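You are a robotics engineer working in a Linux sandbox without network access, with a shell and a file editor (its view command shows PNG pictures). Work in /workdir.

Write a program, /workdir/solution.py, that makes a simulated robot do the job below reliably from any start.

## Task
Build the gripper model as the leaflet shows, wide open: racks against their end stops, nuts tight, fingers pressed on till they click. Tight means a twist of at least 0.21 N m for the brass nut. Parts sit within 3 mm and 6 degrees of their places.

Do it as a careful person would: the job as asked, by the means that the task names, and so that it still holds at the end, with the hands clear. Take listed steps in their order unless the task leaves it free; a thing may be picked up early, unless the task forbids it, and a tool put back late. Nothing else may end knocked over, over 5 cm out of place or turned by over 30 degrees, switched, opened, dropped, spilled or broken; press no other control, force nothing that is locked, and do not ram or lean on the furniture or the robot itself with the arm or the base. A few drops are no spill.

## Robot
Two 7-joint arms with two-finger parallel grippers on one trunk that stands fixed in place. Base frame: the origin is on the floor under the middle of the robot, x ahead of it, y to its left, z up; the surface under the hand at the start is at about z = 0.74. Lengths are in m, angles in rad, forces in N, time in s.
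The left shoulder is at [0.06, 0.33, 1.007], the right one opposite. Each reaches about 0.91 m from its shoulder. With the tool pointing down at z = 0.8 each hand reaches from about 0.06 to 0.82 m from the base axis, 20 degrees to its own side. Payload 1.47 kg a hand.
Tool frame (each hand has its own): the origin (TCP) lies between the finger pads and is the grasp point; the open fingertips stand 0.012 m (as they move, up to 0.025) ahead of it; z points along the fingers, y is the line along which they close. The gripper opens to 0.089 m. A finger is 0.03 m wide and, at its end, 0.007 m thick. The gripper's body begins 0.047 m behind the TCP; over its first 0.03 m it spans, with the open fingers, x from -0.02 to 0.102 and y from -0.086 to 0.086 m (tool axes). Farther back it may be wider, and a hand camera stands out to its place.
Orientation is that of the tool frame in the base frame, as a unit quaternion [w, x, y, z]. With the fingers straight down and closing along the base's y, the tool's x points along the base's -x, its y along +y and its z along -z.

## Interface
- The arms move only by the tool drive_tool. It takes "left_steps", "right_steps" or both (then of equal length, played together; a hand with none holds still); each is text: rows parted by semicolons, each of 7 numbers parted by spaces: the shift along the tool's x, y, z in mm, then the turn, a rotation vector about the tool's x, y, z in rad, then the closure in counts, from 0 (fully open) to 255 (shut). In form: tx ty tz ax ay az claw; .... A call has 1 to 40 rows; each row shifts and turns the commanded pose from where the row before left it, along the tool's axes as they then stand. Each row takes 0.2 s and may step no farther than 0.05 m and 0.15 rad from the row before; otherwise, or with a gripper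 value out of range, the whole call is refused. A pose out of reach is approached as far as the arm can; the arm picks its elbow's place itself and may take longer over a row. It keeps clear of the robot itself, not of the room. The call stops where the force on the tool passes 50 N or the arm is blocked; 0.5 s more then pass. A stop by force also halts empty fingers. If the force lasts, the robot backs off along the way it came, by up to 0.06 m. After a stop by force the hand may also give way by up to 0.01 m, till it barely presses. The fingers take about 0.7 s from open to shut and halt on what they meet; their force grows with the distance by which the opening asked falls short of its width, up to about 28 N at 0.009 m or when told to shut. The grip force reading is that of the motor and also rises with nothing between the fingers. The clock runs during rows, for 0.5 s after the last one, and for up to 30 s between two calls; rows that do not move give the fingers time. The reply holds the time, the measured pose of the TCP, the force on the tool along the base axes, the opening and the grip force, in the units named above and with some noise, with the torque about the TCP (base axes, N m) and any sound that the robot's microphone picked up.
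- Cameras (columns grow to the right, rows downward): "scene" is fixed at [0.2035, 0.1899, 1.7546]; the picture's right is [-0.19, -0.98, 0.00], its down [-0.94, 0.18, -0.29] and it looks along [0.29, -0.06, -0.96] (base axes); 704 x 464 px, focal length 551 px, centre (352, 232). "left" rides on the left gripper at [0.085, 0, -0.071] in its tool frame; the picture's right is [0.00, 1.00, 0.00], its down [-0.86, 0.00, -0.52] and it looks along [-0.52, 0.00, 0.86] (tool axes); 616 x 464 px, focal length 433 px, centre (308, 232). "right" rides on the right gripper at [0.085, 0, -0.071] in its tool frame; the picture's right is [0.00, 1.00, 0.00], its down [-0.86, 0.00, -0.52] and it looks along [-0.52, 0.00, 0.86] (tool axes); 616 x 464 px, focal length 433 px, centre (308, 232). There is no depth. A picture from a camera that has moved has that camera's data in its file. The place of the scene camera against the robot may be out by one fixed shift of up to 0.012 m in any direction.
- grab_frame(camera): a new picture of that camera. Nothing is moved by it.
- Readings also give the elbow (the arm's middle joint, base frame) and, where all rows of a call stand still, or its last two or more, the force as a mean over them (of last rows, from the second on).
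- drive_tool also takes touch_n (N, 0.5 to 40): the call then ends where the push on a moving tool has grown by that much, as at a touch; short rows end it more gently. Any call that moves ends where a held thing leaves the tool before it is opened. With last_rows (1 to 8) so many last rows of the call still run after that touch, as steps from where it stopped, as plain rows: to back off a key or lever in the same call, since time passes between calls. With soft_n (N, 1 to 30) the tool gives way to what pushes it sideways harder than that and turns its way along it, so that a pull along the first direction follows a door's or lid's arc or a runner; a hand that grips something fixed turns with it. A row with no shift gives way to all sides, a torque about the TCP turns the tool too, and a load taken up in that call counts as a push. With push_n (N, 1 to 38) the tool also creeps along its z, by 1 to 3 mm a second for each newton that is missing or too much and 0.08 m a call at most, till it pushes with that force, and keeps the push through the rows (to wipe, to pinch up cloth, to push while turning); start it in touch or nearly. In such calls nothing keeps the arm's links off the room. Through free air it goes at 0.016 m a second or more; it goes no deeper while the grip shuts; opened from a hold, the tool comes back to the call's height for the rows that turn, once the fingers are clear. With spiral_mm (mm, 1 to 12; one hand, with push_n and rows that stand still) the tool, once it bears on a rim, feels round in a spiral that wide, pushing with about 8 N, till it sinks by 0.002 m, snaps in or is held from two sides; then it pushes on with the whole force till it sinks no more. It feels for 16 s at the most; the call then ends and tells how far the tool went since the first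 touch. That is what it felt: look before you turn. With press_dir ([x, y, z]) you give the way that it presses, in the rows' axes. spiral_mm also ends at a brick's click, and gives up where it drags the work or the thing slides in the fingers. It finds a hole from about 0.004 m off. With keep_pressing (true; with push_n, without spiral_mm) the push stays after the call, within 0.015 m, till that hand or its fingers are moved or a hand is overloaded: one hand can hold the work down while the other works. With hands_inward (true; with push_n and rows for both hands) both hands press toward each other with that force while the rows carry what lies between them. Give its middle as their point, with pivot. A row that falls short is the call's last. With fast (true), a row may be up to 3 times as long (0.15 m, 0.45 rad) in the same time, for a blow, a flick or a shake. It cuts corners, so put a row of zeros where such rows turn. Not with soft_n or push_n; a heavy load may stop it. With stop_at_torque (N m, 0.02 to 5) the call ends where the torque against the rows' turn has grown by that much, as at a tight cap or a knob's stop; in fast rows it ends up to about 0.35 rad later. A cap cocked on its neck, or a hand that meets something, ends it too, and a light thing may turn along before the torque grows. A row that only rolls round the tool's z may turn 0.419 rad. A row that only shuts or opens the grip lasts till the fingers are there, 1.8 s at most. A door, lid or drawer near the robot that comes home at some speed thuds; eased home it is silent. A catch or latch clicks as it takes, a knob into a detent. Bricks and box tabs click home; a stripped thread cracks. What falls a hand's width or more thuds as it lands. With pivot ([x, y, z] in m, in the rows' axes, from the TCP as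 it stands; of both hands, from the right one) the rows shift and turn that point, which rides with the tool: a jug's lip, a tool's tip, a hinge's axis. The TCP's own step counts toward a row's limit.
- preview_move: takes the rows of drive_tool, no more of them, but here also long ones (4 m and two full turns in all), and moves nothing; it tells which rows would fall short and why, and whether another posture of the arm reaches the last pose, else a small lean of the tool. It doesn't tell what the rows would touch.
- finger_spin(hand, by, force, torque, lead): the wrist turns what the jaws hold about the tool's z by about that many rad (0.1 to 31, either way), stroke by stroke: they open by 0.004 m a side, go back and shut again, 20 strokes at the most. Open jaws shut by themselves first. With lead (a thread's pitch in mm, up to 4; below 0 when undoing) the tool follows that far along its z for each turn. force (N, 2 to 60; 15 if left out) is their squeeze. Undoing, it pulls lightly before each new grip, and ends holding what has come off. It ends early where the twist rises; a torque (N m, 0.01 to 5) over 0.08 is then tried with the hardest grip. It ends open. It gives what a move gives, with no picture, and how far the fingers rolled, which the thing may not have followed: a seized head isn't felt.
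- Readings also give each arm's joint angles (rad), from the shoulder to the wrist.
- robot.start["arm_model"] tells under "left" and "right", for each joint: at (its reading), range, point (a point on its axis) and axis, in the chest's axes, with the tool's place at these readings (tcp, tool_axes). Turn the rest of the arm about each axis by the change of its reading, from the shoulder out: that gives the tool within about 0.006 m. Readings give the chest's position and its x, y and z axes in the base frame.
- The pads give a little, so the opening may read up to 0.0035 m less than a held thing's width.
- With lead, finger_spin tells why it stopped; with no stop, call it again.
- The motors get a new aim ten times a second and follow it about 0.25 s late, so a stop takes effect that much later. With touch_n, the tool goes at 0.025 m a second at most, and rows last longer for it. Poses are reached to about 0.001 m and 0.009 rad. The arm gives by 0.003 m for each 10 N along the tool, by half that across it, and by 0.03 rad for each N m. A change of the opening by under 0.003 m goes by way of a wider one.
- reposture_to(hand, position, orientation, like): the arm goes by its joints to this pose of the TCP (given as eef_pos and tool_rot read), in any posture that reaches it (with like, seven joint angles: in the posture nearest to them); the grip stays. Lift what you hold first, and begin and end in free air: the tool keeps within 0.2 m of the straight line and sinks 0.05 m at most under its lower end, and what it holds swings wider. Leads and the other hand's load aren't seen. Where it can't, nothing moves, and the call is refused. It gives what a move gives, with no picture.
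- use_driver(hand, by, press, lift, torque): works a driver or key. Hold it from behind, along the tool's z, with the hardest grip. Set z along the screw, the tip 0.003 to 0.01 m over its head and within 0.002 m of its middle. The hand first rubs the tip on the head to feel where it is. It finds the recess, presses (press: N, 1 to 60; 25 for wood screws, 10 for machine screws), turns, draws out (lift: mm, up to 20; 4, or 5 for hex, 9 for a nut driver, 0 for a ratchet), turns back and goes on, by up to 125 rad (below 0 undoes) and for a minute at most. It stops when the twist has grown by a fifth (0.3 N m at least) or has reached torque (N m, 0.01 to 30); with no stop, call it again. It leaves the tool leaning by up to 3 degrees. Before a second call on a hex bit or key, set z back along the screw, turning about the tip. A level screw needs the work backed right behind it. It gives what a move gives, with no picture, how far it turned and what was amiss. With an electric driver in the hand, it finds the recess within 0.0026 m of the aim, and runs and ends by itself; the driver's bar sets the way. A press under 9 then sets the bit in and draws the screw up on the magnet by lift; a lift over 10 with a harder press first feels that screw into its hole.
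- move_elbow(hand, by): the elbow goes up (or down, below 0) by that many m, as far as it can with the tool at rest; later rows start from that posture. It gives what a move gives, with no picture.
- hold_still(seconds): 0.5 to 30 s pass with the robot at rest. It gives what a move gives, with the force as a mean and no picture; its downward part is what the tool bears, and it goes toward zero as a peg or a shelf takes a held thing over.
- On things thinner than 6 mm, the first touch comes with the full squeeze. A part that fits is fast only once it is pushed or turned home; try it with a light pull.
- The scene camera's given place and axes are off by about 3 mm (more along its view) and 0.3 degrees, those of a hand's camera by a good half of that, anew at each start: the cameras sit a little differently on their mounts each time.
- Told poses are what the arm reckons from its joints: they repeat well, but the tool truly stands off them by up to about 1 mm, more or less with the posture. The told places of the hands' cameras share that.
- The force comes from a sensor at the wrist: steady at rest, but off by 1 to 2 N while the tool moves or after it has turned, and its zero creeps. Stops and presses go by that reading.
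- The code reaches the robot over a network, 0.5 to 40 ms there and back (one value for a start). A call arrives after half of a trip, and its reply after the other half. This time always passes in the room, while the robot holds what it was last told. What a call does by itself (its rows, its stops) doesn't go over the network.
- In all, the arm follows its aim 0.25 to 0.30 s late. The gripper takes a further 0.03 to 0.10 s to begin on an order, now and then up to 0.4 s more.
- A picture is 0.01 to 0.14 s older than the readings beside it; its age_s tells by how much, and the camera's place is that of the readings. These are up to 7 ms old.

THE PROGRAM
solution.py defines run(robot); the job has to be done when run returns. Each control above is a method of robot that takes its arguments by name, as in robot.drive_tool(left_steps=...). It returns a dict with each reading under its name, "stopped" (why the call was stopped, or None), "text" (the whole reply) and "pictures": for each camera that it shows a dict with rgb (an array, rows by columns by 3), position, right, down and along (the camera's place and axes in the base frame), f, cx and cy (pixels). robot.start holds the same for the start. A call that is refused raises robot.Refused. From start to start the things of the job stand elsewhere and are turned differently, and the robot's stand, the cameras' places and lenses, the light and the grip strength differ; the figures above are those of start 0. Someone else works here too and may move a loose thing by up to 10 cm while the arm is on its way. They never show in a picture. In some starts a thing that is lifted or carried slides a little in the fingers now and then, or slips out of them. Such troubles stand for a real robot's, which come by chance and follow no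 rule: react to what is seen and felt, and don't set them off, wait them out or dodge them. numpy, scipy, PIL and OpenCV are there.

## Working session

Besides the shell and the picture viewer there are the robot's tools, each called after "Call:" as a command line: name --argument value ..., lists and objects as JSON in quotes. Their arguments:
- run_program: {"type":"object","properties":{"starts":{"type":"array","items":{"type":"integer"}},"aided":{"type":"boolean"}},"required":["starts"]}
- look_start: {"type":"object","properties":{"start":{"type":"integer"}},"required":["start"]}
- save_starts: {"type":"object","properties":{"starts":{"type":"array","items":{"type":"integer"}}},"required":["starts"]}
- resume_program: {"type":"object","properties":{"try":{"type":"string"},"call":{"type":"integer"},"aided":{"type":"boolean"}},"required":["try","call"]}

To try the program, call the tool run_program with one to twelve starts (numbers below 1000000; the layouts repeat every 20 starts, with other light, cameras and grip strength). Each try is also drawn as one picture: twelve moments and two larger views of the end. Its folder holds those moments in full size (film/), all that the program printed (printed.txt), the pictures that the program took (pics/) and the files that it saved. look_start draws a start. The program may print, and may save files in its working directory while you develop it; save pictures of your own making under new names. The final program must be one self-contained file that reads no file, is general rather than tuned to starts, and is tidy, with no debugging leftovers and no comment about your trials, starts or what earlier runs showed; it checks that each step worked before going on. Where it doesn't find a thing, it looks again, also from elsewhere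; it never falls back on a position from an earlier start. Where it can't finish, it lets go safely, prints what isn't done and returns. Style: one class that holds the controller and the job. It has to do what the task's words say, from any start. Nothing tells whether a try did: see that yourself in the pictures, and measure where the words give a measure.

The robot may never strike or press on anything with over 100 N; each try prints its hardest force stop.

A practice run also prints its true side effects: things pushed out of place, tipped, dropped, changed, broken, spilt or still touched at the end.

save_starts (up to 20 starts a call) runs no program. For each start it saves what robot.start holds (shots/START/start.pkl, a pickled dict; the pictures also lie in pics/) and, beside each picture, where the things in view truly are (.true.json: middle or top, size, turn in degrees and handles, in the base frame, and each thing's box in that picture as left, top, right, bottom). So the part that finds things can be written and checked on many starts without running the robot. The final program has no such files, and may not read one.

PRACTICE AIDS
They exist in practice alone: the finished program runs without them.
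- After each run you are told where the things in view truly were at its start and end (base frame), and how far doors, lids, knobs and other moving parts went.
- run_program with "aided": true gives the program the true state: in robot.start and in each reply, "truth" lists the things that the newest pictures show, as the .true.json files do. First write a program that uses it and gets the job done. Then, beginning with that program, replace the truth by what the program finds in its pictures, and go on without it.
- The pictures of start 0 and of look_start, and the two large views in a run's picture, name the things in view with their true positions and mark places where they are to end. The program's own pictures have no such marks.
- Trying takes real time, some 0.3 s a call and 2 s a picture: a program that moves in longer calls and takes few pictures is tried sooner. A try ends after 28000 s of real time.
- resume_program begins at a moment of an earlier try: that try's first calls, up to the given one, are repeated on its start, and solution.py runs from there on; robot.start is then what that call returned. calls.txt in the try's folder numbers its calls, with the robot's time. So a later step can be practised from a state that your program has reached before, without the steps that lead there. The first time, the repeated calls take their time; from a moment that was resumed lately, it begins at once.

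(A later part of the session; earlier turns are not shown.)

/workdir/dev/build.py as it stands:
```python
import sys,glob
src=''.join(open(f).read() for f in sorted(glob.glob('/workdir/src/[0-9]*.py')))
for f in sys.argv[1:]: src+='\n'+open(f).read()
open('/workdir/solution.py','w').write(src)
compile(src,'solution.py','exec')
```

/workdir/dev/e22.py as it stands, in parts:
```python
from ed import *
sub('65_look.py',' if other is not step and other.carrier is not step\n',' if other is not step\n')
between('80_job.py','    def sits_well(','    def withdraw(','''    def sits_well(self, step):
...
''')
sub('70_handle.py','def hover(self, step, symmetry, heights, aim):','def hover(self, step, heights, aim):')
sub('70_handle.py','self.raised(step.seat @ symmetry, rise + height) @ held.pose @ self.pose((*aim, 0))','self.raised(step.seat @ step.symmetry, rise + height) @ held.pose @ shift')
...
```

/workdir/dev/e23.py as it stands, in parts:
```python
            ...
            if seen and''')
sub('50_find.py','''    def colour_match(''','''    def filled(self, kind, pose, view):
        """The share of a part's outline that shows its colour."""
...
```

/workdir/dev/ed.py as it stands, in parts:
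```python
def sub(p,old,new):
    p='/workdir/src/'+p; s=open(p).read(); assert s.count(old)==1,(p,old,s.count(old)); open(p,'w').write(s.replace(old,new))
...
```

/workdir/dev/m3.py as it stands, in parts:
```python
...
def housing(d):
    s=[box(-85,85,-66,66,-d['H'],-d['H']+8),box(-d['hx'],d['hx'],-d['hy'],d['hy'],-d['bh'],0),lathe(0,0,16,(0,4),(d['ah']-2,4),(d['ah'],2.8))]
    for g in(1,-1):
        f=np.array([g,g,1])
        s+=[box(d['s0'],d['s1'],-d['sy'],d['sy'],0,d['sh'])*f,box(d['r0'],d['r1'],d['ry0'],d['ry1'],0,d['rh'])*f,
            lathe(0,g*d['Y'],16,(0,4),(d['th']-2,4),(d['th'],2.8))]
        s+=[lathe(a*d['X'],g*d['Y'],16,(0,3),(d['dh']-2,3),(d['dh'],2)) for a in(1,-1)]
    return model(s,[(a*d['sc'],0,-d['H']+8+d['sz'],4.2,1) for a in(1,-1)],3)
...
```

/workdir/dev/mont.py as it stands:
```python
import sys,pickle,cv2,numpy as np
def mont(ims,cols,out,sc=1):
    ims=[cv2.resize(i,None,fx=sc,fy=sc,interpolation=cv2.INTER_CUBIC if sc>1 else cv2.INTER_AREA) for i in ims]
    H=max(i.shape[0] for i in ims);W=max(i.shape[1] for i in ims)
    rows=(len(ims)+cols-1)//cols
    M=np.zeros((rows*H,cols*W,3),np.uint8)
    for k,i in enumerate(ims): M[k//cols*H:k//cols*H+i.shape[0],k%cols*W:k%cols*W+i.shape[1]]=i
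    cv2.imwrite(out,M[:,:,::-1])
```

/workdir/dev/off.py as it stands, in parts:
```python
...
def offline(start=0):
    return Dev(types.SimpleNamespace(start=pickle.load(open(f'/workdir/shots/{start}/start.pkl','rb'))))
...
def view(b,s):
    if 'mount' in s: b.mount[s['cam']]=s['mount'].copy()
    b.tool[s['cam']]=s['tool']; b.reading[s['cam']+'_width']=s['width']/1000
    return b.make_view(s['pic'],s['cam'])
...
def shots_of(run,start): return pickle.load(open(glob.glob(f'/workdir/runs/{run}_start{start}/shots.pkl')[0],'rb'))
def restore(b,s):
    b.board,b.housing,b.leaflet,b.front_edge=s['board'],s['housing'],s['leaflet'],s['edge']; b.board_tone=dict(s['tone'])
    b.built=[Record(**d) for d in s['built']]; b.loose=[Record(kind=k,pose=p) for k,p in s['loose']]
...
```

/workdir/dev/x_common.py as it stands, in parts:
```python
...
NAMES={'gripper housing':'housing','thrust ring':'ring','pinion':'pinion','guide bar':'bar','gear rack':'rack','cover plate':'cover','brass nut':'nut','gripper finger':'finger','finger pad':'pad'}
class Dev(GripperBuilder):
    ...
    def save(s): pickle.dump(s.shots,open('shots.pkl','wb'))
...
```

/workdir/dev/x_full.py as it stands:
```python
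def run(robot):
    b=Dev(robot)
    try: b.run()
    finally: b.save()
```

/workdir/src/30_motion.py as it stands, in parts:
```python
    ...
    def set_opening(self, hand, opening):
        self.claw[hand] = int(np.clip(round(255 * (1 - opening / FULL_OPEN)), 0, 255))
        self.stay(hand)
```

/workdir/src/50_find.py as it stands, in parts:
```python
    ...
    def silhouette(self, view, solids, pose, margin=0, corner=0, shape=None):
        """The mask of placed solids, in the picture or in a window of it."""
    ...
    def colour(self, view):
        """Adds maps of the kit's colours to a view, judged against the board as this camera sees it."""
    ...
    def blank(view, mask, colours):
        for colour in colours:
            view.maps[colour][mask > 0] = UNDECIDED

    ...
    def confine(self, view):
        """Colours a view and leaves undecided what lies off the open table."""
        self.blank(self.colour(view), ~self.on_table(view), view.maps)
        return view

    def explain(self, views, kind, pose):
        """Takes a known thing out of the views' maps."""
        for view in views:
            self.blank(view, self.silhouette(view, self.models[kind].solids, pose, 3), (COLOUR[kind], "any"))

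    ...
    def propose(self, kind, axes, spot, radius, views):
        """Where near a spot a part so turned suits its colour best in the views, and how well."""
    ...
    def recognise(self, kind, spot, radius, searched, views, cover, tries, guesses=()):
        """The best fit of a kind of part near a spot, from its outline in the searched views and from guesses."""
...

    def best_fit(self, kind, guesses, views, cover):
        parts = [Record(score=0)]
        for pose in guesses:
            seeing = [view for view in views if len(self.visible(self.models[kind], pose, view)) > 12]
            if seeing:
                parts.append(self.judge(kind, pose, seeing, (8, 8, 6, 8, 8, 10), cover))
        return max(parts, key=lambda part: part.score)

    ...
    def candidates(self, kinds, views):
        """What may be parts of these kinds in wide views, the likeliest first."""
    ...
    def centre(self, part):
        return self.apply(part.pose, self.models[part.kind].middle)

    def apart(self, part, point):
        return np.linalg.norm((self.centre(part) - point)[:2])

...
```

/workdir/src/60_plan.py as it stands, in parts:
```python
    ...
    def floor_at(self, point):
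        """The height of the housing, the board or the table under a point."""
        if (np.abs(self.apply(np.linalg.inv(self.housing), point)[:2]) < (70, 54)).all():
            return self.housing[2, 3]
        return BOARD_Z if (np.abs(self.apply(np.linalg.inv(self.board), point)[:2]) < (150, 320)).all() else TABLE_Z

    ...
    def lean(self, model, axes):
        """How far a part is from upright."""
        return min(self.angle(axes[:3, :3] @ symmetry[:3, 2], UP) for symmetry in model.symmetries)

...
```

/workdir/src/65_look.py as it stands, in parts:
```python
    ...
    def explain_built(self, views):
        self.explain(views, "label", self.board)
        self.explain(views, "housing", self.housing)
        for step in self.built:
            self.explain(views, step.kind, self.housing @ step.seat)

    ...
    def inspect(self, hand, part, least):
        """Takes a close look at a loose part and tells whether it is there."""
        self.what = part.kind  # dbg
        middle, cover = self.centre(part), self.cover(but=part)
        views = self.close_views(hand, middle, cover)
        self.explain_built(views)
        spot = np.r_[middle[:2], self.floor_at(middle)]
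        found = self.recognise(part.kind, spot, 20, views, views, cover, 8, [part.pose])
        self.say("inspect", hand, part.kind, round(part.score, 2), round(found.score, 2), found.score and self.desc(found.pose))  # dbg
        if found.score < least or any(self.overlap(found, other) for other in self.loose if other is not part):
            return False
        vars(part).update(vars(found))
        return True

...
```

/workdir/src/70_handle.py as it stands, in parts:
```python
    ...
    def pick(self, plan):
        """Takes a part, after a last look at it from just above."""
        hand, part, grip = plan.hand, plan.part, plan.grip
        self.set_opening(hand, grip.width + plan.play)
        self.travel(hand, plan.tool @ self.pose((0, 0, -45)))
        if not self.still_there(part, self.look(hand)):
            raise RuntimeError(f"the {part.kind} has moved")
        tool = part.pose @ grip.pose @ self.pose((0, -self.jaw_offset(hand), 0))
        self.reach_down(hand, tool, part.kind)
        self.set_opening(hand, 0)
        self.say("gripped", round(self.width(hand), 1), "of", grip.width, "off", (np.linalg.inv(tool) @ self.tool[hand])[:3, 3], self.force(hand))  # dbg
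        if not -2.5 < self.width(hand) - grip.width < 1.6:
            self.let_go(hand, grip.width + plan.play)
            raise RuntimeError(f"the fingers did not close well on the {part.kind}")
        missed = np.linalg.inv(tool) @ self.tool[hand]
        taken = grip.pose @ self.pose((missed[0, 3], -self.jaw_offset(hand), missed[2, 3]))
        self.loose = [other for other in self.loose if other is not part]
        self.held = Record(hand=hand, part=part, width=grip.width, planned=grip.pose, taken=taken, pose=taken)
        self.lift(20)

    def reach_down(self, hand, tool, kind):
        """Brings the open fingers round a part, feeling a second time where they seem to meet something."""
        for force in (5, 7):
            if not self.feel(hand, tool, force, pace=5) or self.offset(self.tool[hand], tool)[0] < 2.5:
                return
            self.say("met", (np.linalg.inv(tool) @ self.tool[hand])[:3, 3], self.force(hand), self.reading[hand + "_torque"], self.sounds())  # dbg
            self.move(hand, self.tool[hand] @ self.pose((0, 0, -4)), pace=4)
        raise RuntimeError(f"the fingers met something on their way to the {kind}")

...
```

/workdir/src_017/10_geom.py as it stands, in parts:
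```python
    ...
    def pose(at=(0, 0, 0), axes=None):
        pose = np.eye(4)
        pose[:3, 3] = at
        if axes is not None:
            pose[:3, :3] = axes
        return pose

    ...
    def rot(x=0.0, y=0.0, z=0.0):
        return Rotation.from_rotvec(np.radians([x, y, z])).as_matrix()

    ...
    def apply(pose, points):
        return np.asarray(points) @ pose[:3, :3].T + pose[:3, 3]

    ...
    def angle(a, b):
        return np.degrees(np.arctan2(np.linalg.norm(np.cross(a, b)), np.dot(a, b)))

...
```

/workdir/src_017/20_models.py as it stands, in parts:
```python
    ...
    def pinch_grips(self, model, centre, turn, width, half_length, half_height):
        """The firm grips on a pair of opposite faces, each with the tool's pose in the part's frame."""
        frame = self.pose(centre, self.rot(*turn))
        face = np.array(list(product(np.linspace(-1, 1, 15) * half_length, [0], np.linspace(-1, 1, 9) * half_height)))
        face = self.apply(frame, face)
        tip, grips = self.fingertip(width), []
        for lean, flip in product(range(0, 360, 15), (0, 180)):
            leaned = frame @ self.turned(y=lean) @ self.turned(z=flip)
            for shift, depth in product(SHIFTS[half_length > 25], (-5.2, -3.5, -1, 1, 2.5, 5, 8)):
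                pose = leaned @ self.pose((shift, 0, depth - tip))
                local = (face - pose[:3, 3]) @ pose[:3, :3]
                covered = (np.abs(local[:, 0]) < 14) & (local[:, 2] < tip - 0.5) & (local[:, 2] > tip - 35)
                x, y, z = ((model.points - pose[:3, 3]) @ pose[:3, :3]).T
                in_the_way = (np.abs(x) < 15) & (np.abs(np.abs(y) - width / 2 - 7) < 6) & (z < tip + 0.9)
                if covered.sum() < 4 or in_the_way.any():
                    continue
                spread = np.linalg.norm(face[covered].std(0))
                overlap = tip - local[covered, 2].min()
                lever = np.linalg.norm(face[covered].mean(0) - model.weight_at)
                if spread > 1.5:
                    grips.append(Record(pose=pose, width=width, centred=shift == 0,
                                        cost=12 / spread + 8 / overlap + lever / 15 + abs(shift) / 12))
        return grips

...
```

```bash
cd /workdir; cat dev/off.py dev/ed.py; grep -B6 -A12 "has moved" runs/022_start64/printed.txt | cut -c1-200 | grep -E "inspect|pre|moved"; grep -B6 -A12 "has moved" runs/022_start62/printed.txt | cut -c1-200 | grep -E "inspect|pre|moved"; for s in 62 72; do grep -B4 -A10 "left the tool" runs/022_start$s/printed.txt | cut -c1-200 | grep -E "inspect|direct|regrip|left the|lift"; done; tail -32 runs/022_start81/printed.txt | cut -c1-200 | grep -E "inspect|direct|regrip|left the|lift|stock"
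```

```text
import os
os.environ['OMP_NUM_THREADS']=os.environ['OPENBLAS_NUM_THREADS']='1'
# offline access to the class
import sys,glob,pickle,types,numpy as np,cv2
sys.path.insert(0,'/workdir/dev'); sys.path.insert(0,'/workdir')
from mont import mont
src=''.join(open(f).read() for f in sorted(glob.glob('/workdir/src/[0-8]*.py')))+open('/workdir/dev/x_common.py').read()
exec(compile(src,'built','exec'))
def offline(start=0):
    return Dev(types.SimpleNamespace(start=pickle.load(open(f'/workdir/shots/{start}/start.pkl','rb'))))
def shots(run): return pickle.load(open(glob.glob(f'/workdir/runs/{run}*/shots.pkl')[0],'rb'))
def view(b,s):
    if 'mount' in s: b.mount[s['cam']]=s['mount'].copy()
    b.tool[s['cam']]=s['tool']; b.reading[s['cam']+'_width']=s['width']/1000
    return b.make_view(s['pic'],s['cam'])
def overlay(b,items,v,scale=3,gam=.7,box=None,cover=(),pad=10):
    U=[]
    for m,T in items:
        i=b.visible(m,T,v,cover); U.append(b.project(v,b.apply(T,m.points[i])))
    uv=np.vstack(U)
    if not len(uv): return v.rgb[::4,::4]
    lo=np.maximum(uv.min(0)-pad,0).astype(int); hi=np.minimum(uv.max(0)+pad,v.rgb.shape[1::-1]).astype(int)
    if box: lo,hi=np.array(box[:2]),np.array(box[2:])
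    im=(255*(v.rgb[lo[1]:hi[1],lo[0]:hi[0]]/255.)**gam).astype(np.uint8)
    im=cv2.resize(im,None,fx=scale,fy=scale,interpolation=cv2.INTER_CUBIC)
    for k,u in enumerate(U):
        for p in (u-lo+.5)*scale-.5: cv2.circle(im,tuple(int(x) for x in np.round(p*16)),14,[(255,0,0),(0,255,0),(0,255,255),(255,0,255)][k%4],-1,cv2.LINE_AA,4)
    return im
def dims(b,make,d,T,views,rounds=4,cover=()):
    d=dict(d)
    for r in range(rounds):
        T,sc=b.fit(make(d),T,views,cover=cover,reaches=(8,6,4,3,2,2) if r==0 else (3,2,2))
        for k in d:
            xs=np.arange(-4,5)*(0.4 if r<2 else 0.15); ys=[]
            for x in xs:
                m=make({**d,k:d[k]+x}); ys.append(b.fit(m,T,views,cover=cover,reaches=(2,2))[1])
            ys=np.array(ys); w=np.exp((ys-ys.max())/0.004); d[k]=round(d[k]+(w*xs).sum()/w.sum(),2)
    return d,T,sc
def survey(start):
    f=sorted(glob.glob(f'/workdir/runs/00[789]_start{start}/shots.pkl'))[-1]; return pickle.load(open(f,'rb'))
cv2.setNumThreads(1)
def shots_of(run,start): return pickle.load(open(glob.glob(f'/workdir/runs/{run}_start{start}/shots.pkl')[0],'rb'))
def restore(b,s):
    b.board,b.housing,b.leaflet,b.front_edge=s['board'],s['housing'],s['leaflet'],s['edge']; b.board_tone=dict(s['tone'])
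    b.built=[Record(**d) for d in s['built']]; b.loose=[Record(kind=k,pose=p) for k,p in s['loose']]
def truths(S):
    T={}
    for s in S:
        for t in s['truth'] or []: T[(t['name'],tuple(t['centre']))]=t
    return list(T.values())
def sub(p,old,new):
    p='/workdir/src/'+p; s=open(p).read(); assert s.count(old)==1,(p,old,s.count(old)); open(p,'w').write(s.replace(old,new))
def between(p,a,b,new):
    p='/workdir/src/'+p; s=open(p).read(); i=s.index(a); j=s.index(b,i) if b else len(s); open(p,'w').write(s[:i]+new+s[j:])
[918] inspect right pad 0.67 0.65 [282.72 -31.05 740.38] yaw 109.9 tilt 0.0
[933] pre [0.5 0.8] 0.01
Trying again: the pad has moved.
[976] inspect right pad 0.58 0.73 [270.81   5.37 740.27] yaw 127.9 tilt 0.0
[983] inspect right pad 0.73 0.71 [270.98   5.46 740.15] yaw 128.2 tilt 0.0
[1000] pre [0.1 0.3] 0.69
[376] inspect right rack 0.57 0.59 [ 523.24 -199.8   752.38] yaw 86.6 tilt 0.0
[384] pre [0.8 0.1] 0.02
Trying again: the rack has moved.
[437] inspect right rack 0.55 0.63 [ 552.72 -255.52  753.12] yaw 85.1 tilt 0.1
[446] inspect right rack 0.63 0.65 [ 552.74 -255.68  752.65] yaw 85.1 tilt 0.0
[450] pre [0.6 0.1] 0.72
[871] direct left [-3.  0.  3.] 22 16 lean 0 to [473.8    7.36 824.49] yaw 89.6 tilt 0.2
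[884] lift [ 0.   0.  -0.2]
Trying again: the left hand was stopped in row 7 (left hand): the held thing left the tool; the commanded pose is now the measured one.
[935] inspect left finger 0.75 0.77 [508.02 361.86 752.19] yaw 110.0 tilt 0.0
[935] direct left [-3.  0.  3.] 22 16 lean 0 to [473.8    7.36 824.49] yaw 89.6 tilt 0.2
[946] lift [-0.3 -0.3 -0.1]
[247] direct right [0.  0.  5.5] 20 16 lean 0 to [522.65  13.5  798.1 ] yaw 133.4 tilt 0.5
[257] lift [ 0.1  0.3 -0.6]
Trying again: the right hand was stopped in row 1 (right hand): the held thing left the tool; the commanded pose is now the measured one.
[318] inspect right pad 0.53 0.66 [ 585.66 -354.52  740.01] yaw 40.0 tilt 0.0
[329] inspect left rack 0.52 0.57 [597.52 250.24 752.22] yaw -88.0 tilt 0.0
[345] inspect right bar 0.83 0.83 [669.2  -41.73 753.22] yaw 66.8 tilt 0.1
[345] direct right [0.  0.  5.5] 20 16 lean 0 to [522.65  13.5  798.1 ] yaw 133.4 tilt 0.5
[355] lift [ 0.2 -0.2 -0.5]
Trying again: the left hand was stopped in row 11 (left hand): the held thing left the tool; the commanded pose is now the measured one.
[1659] stock [('pad', 0.7)] missing []
[1674] inspect left pad 0.7 0.74 [438.89 194.04 752.27] yaw 52.1 tilt 0.0
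[1683] direct left [0. 0. 3.] 14 16 lean 0 to [480.68  75.84 857.76] yaw 100.0 tilt 0.3
[1692] lift [ 0.3 -0.2 -0.2]
```

```bash
cd /workdir/dev; cat > q1.py <<'E'
from off import *
S=shots_of('022',81)
ims=[]
for i,s in enumerate(S):
    if 'cover' in s['tag'] and 680<s['time']<905:
        print(i,s['tag'],s['time'],s['cam'],[(t['name'],np.round(np.array(t['centre'])*1000),t.get('yaw'),t.get('tilt')) for t in s['truth'] if t['name']=='cover plate'])
        if s['tag'].startswith('inspect') : ims.append(s['pic']['rgb'][::2,::2])
from PIL import Image
Image.fromarray(np.vstack([np.hstack(ims[k:k+4]) for k in range(0,len(ims)//4*4,4)])).save('/workdir/v/q1.png')
E
python3 q1.py | grep -v survey
```

```text
107 inspect cover 693.9 left [('cover plate', array([340.,  89., 769.]), 44.0, 34)]
108 inspect cover 698.3 left [('cover plate', array([340.,  89., 769.]), 44.0, 34)]
123 inspect cover 766.3 left [('cover plate', array([340.,  89., 769.]), 44.0, 34)]
124 inspect cover 770.7 left [('cover plate', array([340.,  89., 769.]), 44.0, 34)]
125 inspect cover 773.7 left [('cover plate', array([340.,  89., 769.]), 44.0, 34)]
126 inspect cover 778.2 left [('cover plate', array([340.,  89., 769.]), 44.0, 34)]
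137 inspect cover 826.9 left [('cover plate', array([340.,  89., 769.]), 44.0, 34)]
138 inspect cover 831.5 left [('cover plate', array([340.,  89., 769.]), 44.0, 34)]
151 inspect cover 882.9 left [('cover plate', array([340.,  89., 769.]), 44.0, 34)]
152 inspect cover 887.5 left [('cover plate', array([340.,  89., 769.]), 44.0, 34)]
153 inspect cover 890.3 left [('cover plate', array([340.,  89., 769.]), 44.0, 34)]
154 inspect cover 894.8 left [('cover plate', array([340.,  89., 769.]), 44.0, 34)]
155 pick cover 900.6 left [('cover plate', array([340.,  89., 769.]), 44.0, 34)]
```

View /workdir/v/q1.png

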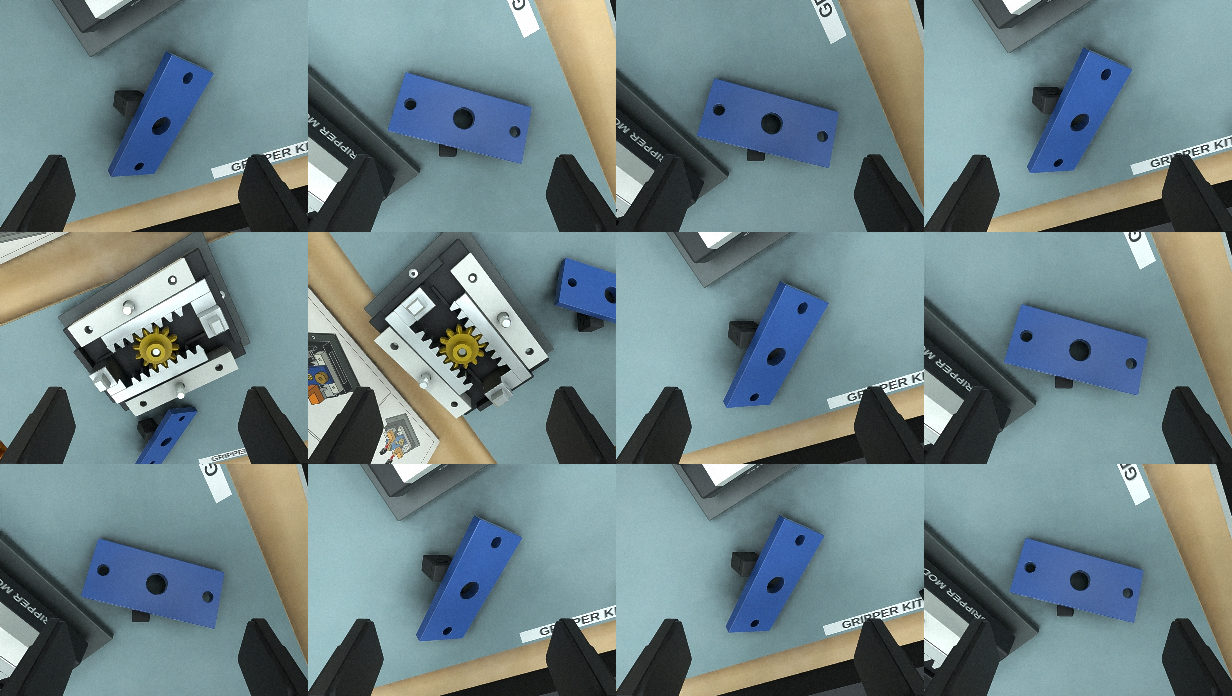

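```bash
cd /workdir/dev; python3 - <<'E'
from ed import *
sub('50_find.py','''    def best_fit(self, kind, guesses, views, cover):''','''    def prop(self, part, spot, views, cover):
        """A part that fits poorly tipped as if it lay on another, where that suits the views much better."""
        turns = [self.rot(*angle * self.rot(z=heading)[0]) for heading in range(0, 360, 45) for angle in (15, 30, 45)]
        best = part
        for _ in range(2):
            if 0 < best.score < 0.66:
                options = [self.propose(part.kind, turn @ best.pose[:3, :3], spot, 20, views) for turn in turns]
                poses = [pose for _, pose in sorted(options, key=lambda option: -option[0])[:6]]
                best = max(best, self.best_fit(part.kind, poses + [best.pose], views, cover), key=lambda one: one.score)
        return best if best.score > part.score + 0.15 else part

    def best_fit(self, kind, guesses, views, cover):''')
sub('65_look.py','''        found = self.recognise(part.kind, spot, 20, views, views, cover, 8, [part.pose])
''','''        found = self.prop(self.recognise(part.kind, spot, 20, views, views, cover, 8, [part.pose]), spot, views, cover)
''')
sub('20_models.py','abs(shift) / 12))','abs(shift) / min(12, 3 + half_length)))')
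E
cat > q2.py <<'E'
from off import *
import time
b=offline()
for run,st in [a.split(':') for a in sys.argv[1:]]:
    S=shots_of(run,st); i=0
    while i<len(S)-1:
        s,s2=S[i],S[i+1]
        if not(s['tag'].startswith('inspect') and s['tag']==s2['tag']): i+=1; continue
        i+=2; kind=s['tag'].split()[1]; restore(b,s2); b.held=None
        vs=[b.colour(view(b,x)) for x in (s,s2)]
        A=np.zeros((3,3)); r=np.zeros(3)
        for v in vs:
            P=np.eye(3)-np.outer(v.told[:3,2],v.told[:3,2]); A+=P; r+=P@v.told[:3,3]
        mid=np.linalg.solve(A,r)
        me=[p for p in b.loose if p.kind==kind and b.apart(p,mid)<8]
        cover=b.cover(but=me[0] if me else None); b.explain_built(vs)
        spot=np.r_[mid[:2],b.floor_at(mid)]
        f=b.recognise(kind,spot,20,vs,vs,cover,8,[p.pose for p in me])
        if not 0<f.score<.66: continue
        t=time.time(); g=b.prop(f,spot,vs,cover)
        T=[t_ for t_ in s2['truth'] or [] if NAMES.get(t_['name'])==kind and np.linalg.norm(np.array(t_['centre'][:2])*1000-mid[:2])<30]
        print(run,st,int(s['time']),kind,round(f.score,2),round(b.lean(b.models[kind],f.pose)),'->',*( (round(g.score,2),b.centre(g).round(),round(b.lean(b.models[kind],g.pose))) if g is not f else ('same',)),[(np.round(np.array(x['centre'])*1000),x.get('tilt')) for x in T],round(time.time()-t,1),flush=True)
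E
(python3 q2.py 022:81 022:62 > /tmp/q2a.txt &  python3 q2.py 017:78 022:72 017:61 > /tmp/q2b.txt; wait); cat /tmp/q2a.txt /tmp/q2b.txt
```

```text
022 81 128 nut 0.65 90 -> same [(array([293., 335., 755.]), 90)] 0.3
022 81 259 nut 0.6 90 -> same [(array([293., 335., 755.]), 90)] 0.3
022 81 348 nut 0.36 90 -> same [] 0.3
022 81 355 nut 0.36 90 -> same [] 0.3
022 81 363 nut 0.61 90 -> same [(array([293., 335., 755.]), 90)] 0.4
022 81 547 rack 0.63 0 -> same [(array([ 445., -245.,  770.]), 0)] 0.8
022 81 589 rack 0.64 0 -> same [(array([476., 313., 770.]), 0)] 0.9
022 81 684 nut 0.6 90 -> same [(array([293., 335., 755.]), 90)] 0.3
022 81 693 cover 0.4 0 -> 0.86 [340.  90. 769.] 34 [(array([340.,  89., 769.]), 34)] 0.3
022 81 700 pad 0.27 90 -> same [(array([363., 104., 767.]), 33)] 0.3
022 81 741 nut 0.61 90 -> same [(array([293., 335., 755.]), 90)] 0.3
022 81 759 pad 0.27 90 -> same [(array([363., 104., 767.]), 33)] 0.3
022 81 766 cover 0.63 19 -> 0.86 [340.  90. 769.] 34 [(array([340.,  89., 769.]), 34)] 0.3
022 81 773 cover 0.11 90 -> same [] 0.7
022 81 817 nut 0.59 90 -> same [(array([293., 335., 755.]), 90)] 0.3
022 81 826 cover 0.41 0 -> 0.87 [340.  90. 769.] 34 [(array([340.,  89., 769.]), 34)] 0.3
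022 81 834 pad 0.26 90 -> same [(array([363., 104., 767.]), 33)] 0.3
022 81 874 nut 0.6 90 -> same [(array([293., 335., 755.]), 90)] 0.3
022 81 882 cover 0.62 19 -> 0.87 [340.  90. 769.] 34 [(array([340.,  89., 769.]), 34)] 0.3
022 81 890 cover 0.63 24 -> 0.86 [340.  90. 769.] 34 [(array([340.,  89., 769.]), 34)] 0.3
022 81 947 nut 0.58 90 -> same [(array([293., 335., 755.]), 90)] 0.3
022 81 963 pad 0.61 90 -> same [(array([360.,  93., 763.]), 90)] 0.3
022 81 1176 nut 0.59 90 -> same [(array([293., 335., 755.]), 90)] 0.3
022 81 1496 pad 0.63 0 -> same [(array([272., -50., 763.]), 0)] 0.1
022 81 1601 pad 0.64 0 -> same [(array([429., 221., 763.]), 0)] 0.3
022 62 130 rack 0.57 0 -> same [(array([ 538., -160.,  770.]), 0)] 0.9
022 62 371 rack 0.59 0 -> same [(array([ 538., -160.,  770.]), 0)] 0.8
022 62 433 rack 0.63 0 -> same [(array([ 568., -217.,  770.]), 0)] 1.0
022 62 441 rack 0.65 0 -> same [(array([ 568., -217.,  770.]), 0)] 1.0
022 62 1065 pad 0.61 0 -> same [(array([371., 350., 763.]), 0)] 0.3
017 78 410 nut 0.33 90 -> same [] 0.3
017 78 418 nut 0.38 90 -> same [] 0.3
017 78 545 bar 0.52 90 -> same [(array([461., 211., 807.]), 90)] 0.5
017 78 614 rack 0.64 0 -> same [(array([588., 260., 770.]), 0)] 0.8
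017 78 655 rack 0.58 0 -> same [(array([ 609., -159.,  770.]), 0)] 0.8
022 72 325 rack 0.57 0 -> same [(array([588., 210., 770.]), 0)] 0.9
022 72 372 rack 0.64 0 -> same [(array([ 588., -210.,  770.]), 0)] 0.8
022 72 407 rack 0.58 0 -> same [(array([588., 210., 770.]), 0)] 0.8
022 72 932 pad 0.63 0 -> same [(array([679., 308., 763.]), 0)] 0.3
017 61 133 bar 0.56 13 -> 0.83 [ 271. -323.  760.] 12 [(array([ 271., -323.,  760.]), 12)] 0.3
017 61 146 nut 0.62 90 -> same [(array([293., 335., 755.]), 90)] 0.3
017 61 153 ring 0.64 0 -> same [(array([390., 268., 756.]), 0)] 0.2
017 61 390 rack 0.65 0 -> same [(array([476., 313., 770.]), 0)] 0.9
017 61 687 nut 0.61 90 -> same [(array([293., 335., 755.]), 90)] 0.4
017 61 1128 pad 0.07 0 -> same [(array([487.,  25., 869.]), 0)] 0.3
017 61 1265 pad 0.09 90 -> same [(array([490.,  22., 869.]), 0)] 0.3
017 61 1288 pad 0.64 90 -> same [(array([ 416., -219.,  763.]), 0)] 0.3
017 61 1337 pad 0.64 0 -> same [(array([430., 221., 763.]), 90)] 0.2
017 61 1408 pad 0.18 90 -> same [(array([497., -35., 869.]), 0), (array([496., -27., 935.]), 48)] 0.3
017 61 1725 pad 0.64 90 -> same [(array([ 432., -238.,  763.]), 0)] 0.3
017 61 1865 pad 0.63 90 -> same [(array([ 432., -238.,  763.]), 0)] 0.3
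```

```bash
cd /workdir/dev; python3 - <<'E'
from ed import *
sub('65_look.py','''        self.explain(views, "label", self.board)
        self.explain(views, "housing", self.housing)
        for step in self.built:
''','''        """Takes the board's label, the bare housing and the built parts out of the views' maps."""
        self.explain(views, "label", self.board)
        for view in views:
            bare = self.silhouette(view, self.models["housing"].solids, self.housing, 3)
            for step in self.built:
                bare &= 1 - self.silhouette(view, self.models[step.kind].solids, self.housing @ step.seat)
            self.blank(view, bare, ("dark", "any"))
        for step in self.built:
''')
sub('70_handle.py','''        self.reach_down(hand, tool, part.kind)
        self.set_opening(hand, 0)
''','''        self.rate(part.kind, grip, 1)
        self.reach_down(hand, tool, part.kind)
        self.set_opening(hand, 0)
''')
sub('70_handle.py','''        missed = np.linalg.inv(tool) @ self.tool[hand]
''','''        self.rate(part.kind, grip, -1)
        missed = np.linalg.inv(tool) @ self.tool[hand]
''')
sub('70_handle.py','''    def reach_down(self''','''    def rate(self, kind, grip, cost):
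        """Adds to the cost of the grips like this one; it stays on them where the grip fails."""
        for other in self.models[kind].grips:
            if other.width == grip.width and self.angle(other.pose[:3, 2], grip.pose[:3, 2]) < 20:
                other.cost += cost

    def reach_down(self''')
E
cat > q3.py <<'E'
from off import *
b=offline()
for run,st in [a.split(':') for a in sys.argv[1:]]:
    S=shots_of(run,st); i=0
    while i<len(S):
        if not S[i]['tag'].startswith('survey') or not S[i]['built']: i+=1; continue
        j=i
        while j<len(S) and S[j]['tag'].startswith('survey'): j+=1
        G=S[i:j]; i=j
        restore(b,G[-1]); b.held=None; b.loose=[]; b.decoys=[]
        vs=[b.confine(b.colour(view(b,x))) for x in G]; b.explain_built(vs)
        c=b.candidates(['pad'],vs)
        print(run,st,int(G[0]['time']),len(b.built),[(round(float(p.score),2),b.apply(np.linalg.inv(b.housing),b.centre(p)).round().tolist()) for p in c if b.apart(p,b.housing[:3,3])<100],[round(float(p.score),2) for p in c if b.apart(p,b.housing[:3,3])>=100],flush=True)
E
(python3 q3.py 022:81 022:62 > /tmp/q2a.txt &  python3 q3.py 022:64 022:72 017:61 > /tmp/q2b.txt; wait); cat /tmp/q2a.txt /tmp/q2b.txt | cut -c1-330
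```

```text
022 81 210 1 [] [0.71, 0.71, 0.71, 0.16, 0.15, 0.15, 0.09]
022 81 305 1 [(0.1, [-16.0, 4.0, 11.0]), (0.09, [8.0, 3.0, 11.0]), (0.09, [18.0, -1.0, 11.0])] [0.71, 0.66, 0.2, 0.16, 0.11, 0.1]
022 81 649 6 [(0.23, [31.0, -22.0, 11.0]), (0.23, [24.0, -22.0, 7.0]), (0.21, [48.0, -25.0, 11.0]), (0.17, [62.0, -2.0, 11.0]), (0.16, [45.0, 5.0, 11.0]), (0.15, [-56.0, 5.0, 11.0]), (0.14, [-33.0, -13.0, 7.0]), (0.11, [61.0, 32.0, 11.0]), (0.11, [-31.0, 21.0, 11.0])] [0.69, 0.45, 0.45, 0.41]
022 81 707 6 [(0.24, [63.0, -0.0, 11.0]), (0.19, [39.0, -23.0, 11.0]), (0.17, [39.0, 4.0, 11.0]), (0.16, [36.0, -11.0, 11.0]), (0.15, [-39.0, -9.0, 11.0]), (0.11, [49.0, -34.0, 11.0]), (0.1, [-63.0, -0.0, 11.0])] [0.68, 0.47, 0.42, 0.12]
022 81 783 6 [(0.2, [-33.0, -14.0, 11.0]), (0.2, [68.0, -2.0, 7.0]), (0.2, [26.0, -16.0, 11.0]), (0.16, [-40.0, 2.0, 11.0]), (0.15, [44.0, 10.0, 11.0]), (0.14, [-71.0, 5.0, -35.0]), (0.1, [-51.0, 11.0, 11.0])] [0.72, 0.49, 0.42, 0.14, 0.13]
022 81 841 6 [(0.21, [37.0, 10.0, 11.0]), (0.2, [62.0, 0.0, 11.0]), (0.19, [65.0, 7.0, 11.0]), (0.19, [-44.0, 23.0, 11.0]), (0.18, [37.0, -22.0, 11.0]), (0.18, [-62.0, -1.0, 11.0]), (0.14, [-48.0, 22.0, 7.0]), (0.13, [-63.0, 45.0, 11.0]), (0.1, [65.0, 34.0, 11.0])] [0.67, 0.47, 0.41, 0.12, 0.1]
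022 81 913 6 [(0.22, [31.0, -23.0, 11.0]), (0.19, [44.0, -26.0, 10.0]), (0.19, [64.0, 43.0, 11.0]), (0.16, [-35.0, -9.0, 11.0]), (0.16, [48.0, 3.0, 11.0]), (0.16, [40.0, -23.0, 11.0]), (0.15, [24.0, -23.0, 7.0]), (0.14, [-55.0, 2.0, 11.0]), (0.13, [66.0, 4.0, 11.0]), (0.11, [-47.0, 25.0, 7.0])] [0.68, 0.68, 0.21]
022 81 1637 12 [(0.24, [42.0, 14.0, 11.0]), (0.21, [46.0, -26.0, 7.0]), (0.17, [63.0, -1.0, 11.0]), (0.17, [49.0, -27.0, 11.0]), (0.09, [-64.0, -11.0, 11.0])] [0.7]
022 62 392 5 [(0.21, [-67.0, -1.0, 11.0]), (0.21, [-2.0, 27.0, 11.0]), (0.19, [-66.0, -3.0, 11.0]), (0.18, [-62.0, 42.0, 11.0]), (0.16, [-41.0, 22.0, 11.0]), (0.16, [64.0, -41.0, 11.0]), (0.16, [-39.0, -0.0, 11.0]), (0.14, [42.0, -23.0, 11.0]), (0.13, [-29.0, -9.0, 11.0])] [0.67, 0.66]
022 62 895 9 [(0.24, [43.0, -2.0, 11.0]), (0.24, [65.0, 0.0, 7.0]), (0.23, [-38.0, -12.0, 11.0]), (0.2, [-36.0, -6.0, 11.0]), (0.2, [-69.0, -1.0, 11.0]), (0.2, [-44.0, 21.0, 11.0]), (0.2, [41.0, -27.0, 11.0]), (0.18, [48.0, -1.0, 11.0]), (0.17, [58.0, -12.0, 11.0]), (0.16, [-60.0, -0.0, 11.0]), (0.12, [-37.0, 28.0, 11.0]), (0.11
022 64 942 12 [(0.27, [43.0, -22.0, 10.0]), (0.24, [-42.0, -15.0, 11.0]), (0.24, [47.0, -25.0, 11.0]), (0.22, [-73.0, -20.0, 9.0]), (0.17, [-51.0, 25.0, 11.0]), (0.16, [71.0, -1.0, 14.0]), (0.16, [-64.0, -2.0, 11.0]), (0.13, [-62.0, -39.0, 11.0]), (0.12, [62.0, -2.0, 11.0])] [0.58, 0.58]
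022 72 268 3 [(0.2, [-63.0, 44.0, 10.0]), (0.13, [-9.0, 25.0, 10.0]), (0.13, [-20.0, 26.0, 11.0])] [0.69, 0.53, 0.5]
017 61 1096 11 [(0.4, [-58.0, -17.0, 7.0]), (0.29, [-65.0, -18.0, 11.0]), (0.23, [52.0, -26.0, 11.0]), (0.22, [68.0, -1.0, 11.0]), (0.18, [-10.0, -19.0, 11.0])] [0.71]
017 61 1236 11 [(0.24, [-62.0, 44.0, 6.0]), (0.24, [-64.0, 44.0, 11.0]), (0.24, [64.0, -0.0, 11.0]), (0.24, [30.0, -21.0, 11.0]), (0.23, [32.0, 16.0, 11.0]), (0.21, [65.0, 2.0, 11.0]), (0.21, [-33.0, -4.0, 11.0]), (0.2, [-64.0, 0.0, 11.0]), (0.16, [-35.0, 23.0, 11.0]), (0.15, [-42.0, 22.0, 11.0]), (0.15, [65.0, 30.0, 11.0]), (0.
017 61 1383 11 [(0.33, [-0.0, 85.0, -36.0]), (0.31, [-25.0, 83.0, -36.0]), (0.31, [-34.0, 36.0, 11.0]), (0.29, [-22.0, 80.0, -40.0]), (0.28, [-22.0, 85.0, -36.0]), (0.24, [-64.0, -25.0, 14.0]), (0.22, [-20.0, 36.0, 11.0]), (0.15, [-3.0, 2.0, 11.0]), (0.13, [13.0, -6.0, 11.0])] [0.36, 0.36, 0.31, 0.19, 0.12, 0.11]
017 61 1561 11 [(0.43, [-57.0, -1.0, 11.0]), (0.26, [65.0, 21.0, 11.0]), (0.19, [-16.0, -21.0, 11.0]), (0.17, [63.0, 22.0, 11.0]), (0.15, [66.0, -4.0, 11.0]), (0.15, [52.0, -29.0, 11.0]), (0.05, [-64.0, 45.0, 11.0])] [0.15, 0.13]
017 61 1689 11 [(0.45, [-30.0, -24.0, 11.0]), (0.24, [-53.0, 0.0, 7.0]), (0.2, [63.0, -0.0, 11.0]), (0.19, [-70.0, -1.0, 8.0]), (0.18, [-51.0, -14.0, 11.0]), (0.18, [-63.0, 45.0, 11.0]), (0.17, [50.0, -29.0, 11.0])] []
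017 61 1829 11 [(0.45, [33.0, 13.0, 4.0]), (0.31, [-45.0, -0.0, 11.0]), (0.3, [65.0, -5.0, 10.0]), (0.25, [36.0, 16.0, 11.0]), (0.22, [-64.0, -20.0, 11.0]), (0.18, [-1.0, -20.0, 11.0]), (0.17, [72.0, 19.0, 11.0]), (0.15, [64.0, 23.0, 11.0]), (0.13, [47.0, -23.0, 11.0]), (0.11, [41.0, -33.0, 11.0])] [0.14, 0.11]
017 61 1963 11 [(0.29, [-60.0, -11.0, 11.0]), (0.26, [66.0, 23.0, 11.0]), (0.19, [-13.0, -32.0, 11.0]), (0.18, [68.0, 22.0, 10.0]), (0.16, [-51.0, 12.0, 11.0]), (0.13, [64.0, -45.0, 7.0])] []
```

```bash
cd /workdir/dev; python3 - <<'E'
from ed import *
sub('65_look.py','''        """Takes the board's label, the bare housing and the built parts out of the views' maps."""''','''        """Takes the board's label and what is built out of the views' maps, but not a dark thing on light parts."""''')
sub('65_look.py','''            bare = self.silhouette(view, self.models["housing"].solids, self.housing, 3)
            for step in self.built:
                bare &= 1 - self.silhouette(view, self.models[step.kind].solids, self.housing @ step.seat)
            self.blank(view, bare, ("dark", "any"))
''','''            dark = self.silhouette(view, self.models["housing"].solids, self.housing, 3)
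            for step in self.built:
                outline = self.silhouette(view, self.models[step.kind].solids, self.housing @ step.seat)
                dark[outline > 0] = step.kind == "rack"
            self.blank(view, dark, ("dark", "any"))
''')
E
(python3 q3.py 022:81 022:62 > /tmp/q2a.txt &  python3 q3.py 022:64 022:72 017:61 > /tmp/q2b.txt; wait); cat /tmp/q2a.txt /tmp/q2b.txt | cut -c1-230; cd ..; python3 dev/build.py dev/x_common.py dev/x_full.py
```

```text
022 81 210 1 [] [0.71, 0.71, 0.71, 0.16, 0.15, 0.15, 0.09]
022 81 305 1 [(0.1, [-16.0, 4.0, 11.0]), (0.09, [8.0, 3.0, 11.0]), (0.09, [18.0, -1.0, 11.0])] [0.71, 0.66, 0.2, 0.16, 0.11, 0.1]
022 81 649 6 [(0.28, [62.0, 44.0, 11.0]), (0.2, [50.0, -39.0, 10.0]), (0.18, [43.0, -26.0, 10.0])] [0.69, 0.45, 0.45, 0.41]
022 81 707 6 [(0.22, [63.0, 43.0, 11.0]), (0.11, [59.0, -46.0, 6.0])] [0.68, 0.47, 0.42, 0.12]
022 81 783 6 [(0.16, [47.0, -26.0, 10.0])] [0.72, 0.49, 0.42, 0.14, 0.13]
022 81 841 6 [(0.19, [61.0, 42.0, 11.0]), (0.13, [-63.0, 45.0, 11.0])] [0.67, 0.47, 0.41, 0.12, 0.1]
022 81 913 6 [(0.29, [62.0, 44.0, 11.0]), (0.22, [50.0, -39.0, 10.0]), (0.18, [43.0, -26.0, 11.0]), (0.12, [50.0, -23.0, 11.0])] [0.68, 0.68, 0.21]
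022 81 1637 12 [(0.24, [64.0, 43.0, 10.0]), (0.15, [63.0, -42.0, 11.0]), (0.15, [49.0, -32.0, 11.0])] [0.7]
022 62 392 5 [(0.21, [-2.0, 27.0, 11.0]), (0.18, [-62.0, 42.0, 11.0]), (0.16, [64.0, -41.0, 11.0]), (0.16, [-63.0, -43.0, 11.0]), (0.12, [-52.0, -44.0, 11.0]), (0.11, [-47.0, 28.0, 10.0])] [0.67, 0.66]
022 62 895 9 [(0.16, [-38.0, 23.0, 11.0]), (0.11, [-63.0, 34.0, 11.0])] [0.68, 0.63, 0.61]
022 64 942 12 [(0.25, [-62.0, -43.0, 11.0]), (0.2, [37.0, -26.0, 11.0])] [0.58, 0.58]
022 72 268 3 [(0.2, [-63.0, 44.0, 10.0]), (0.13, [-9.0, 25.0, 10.0]), (0.13, [-20.0, 26.0, 11.0])] [0.69, 0.53, 0.5]
017 61 1096 11 [(0.37, [-58.0, -17.0, 7.0]), (0.22, [52.0, -26.0, 11.0]), (0.18, [-10.0, -19.0, 11.0])] [0.71]
017 61 1236 11 [(0.24, [-62.0, 44.0, 6.0]), (0.24, [-64.0, 44.0, 11.0]), (0.21, [-33.0, -4.0, 11.0]), (0.17, [65.0, 43.0, 10.0]), (0.12, [11.0, -11.0, 11.0])] [0.13, 0.12]
017 61 1383 11 [(0.33, [-0.0, 85.0, -36.0]), (0.31, [-25.0, 83.0, -36.0]), (0.29, [-22.0, 80.0, -40.0]), (0.28, [-22.0, 85.0, -36.0]), (0.15, [-3.0, 2.0, 11.0]), (0.13, [13.0, -6.0, 11.0])] [0.36, 0.36, 0.31, 0.19, 0.12, 0.11]
017 61 1561 11 [(0.4, [-57.0, -1.0, 11.0]), (0.19, [-16.0, -21.0, 11.0]), (0.14, [52.0, -29.0, 11.0]), (0.05, [-64.0, 45.0, 11.0])] [0.15, 0.13]
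017 61 1689 11 [(0.4, [-30.0, -24.0, 11.0]), (0.19, [-70.0, -1.0, 8.0]), (0.18, [-63.0, 45.0, 11.0]), (0.16, [50.0, -29.0, 11.0])] []
017 61 1829 11 [(0.25, [-37.0, -1.0, 11.0]), (0.18, [-1.0, -20.0, 11.0]), (0.11, [41.0, -33.0, 11.0])] [0.14, 0.11]
017 61 1963 11 [(0.28, [-60.0, -11.0, 11.0]), (0.19, [-13.0, -32.0, 11.0]), (0.13, [64.0, -45.0, 7.0])] []
```

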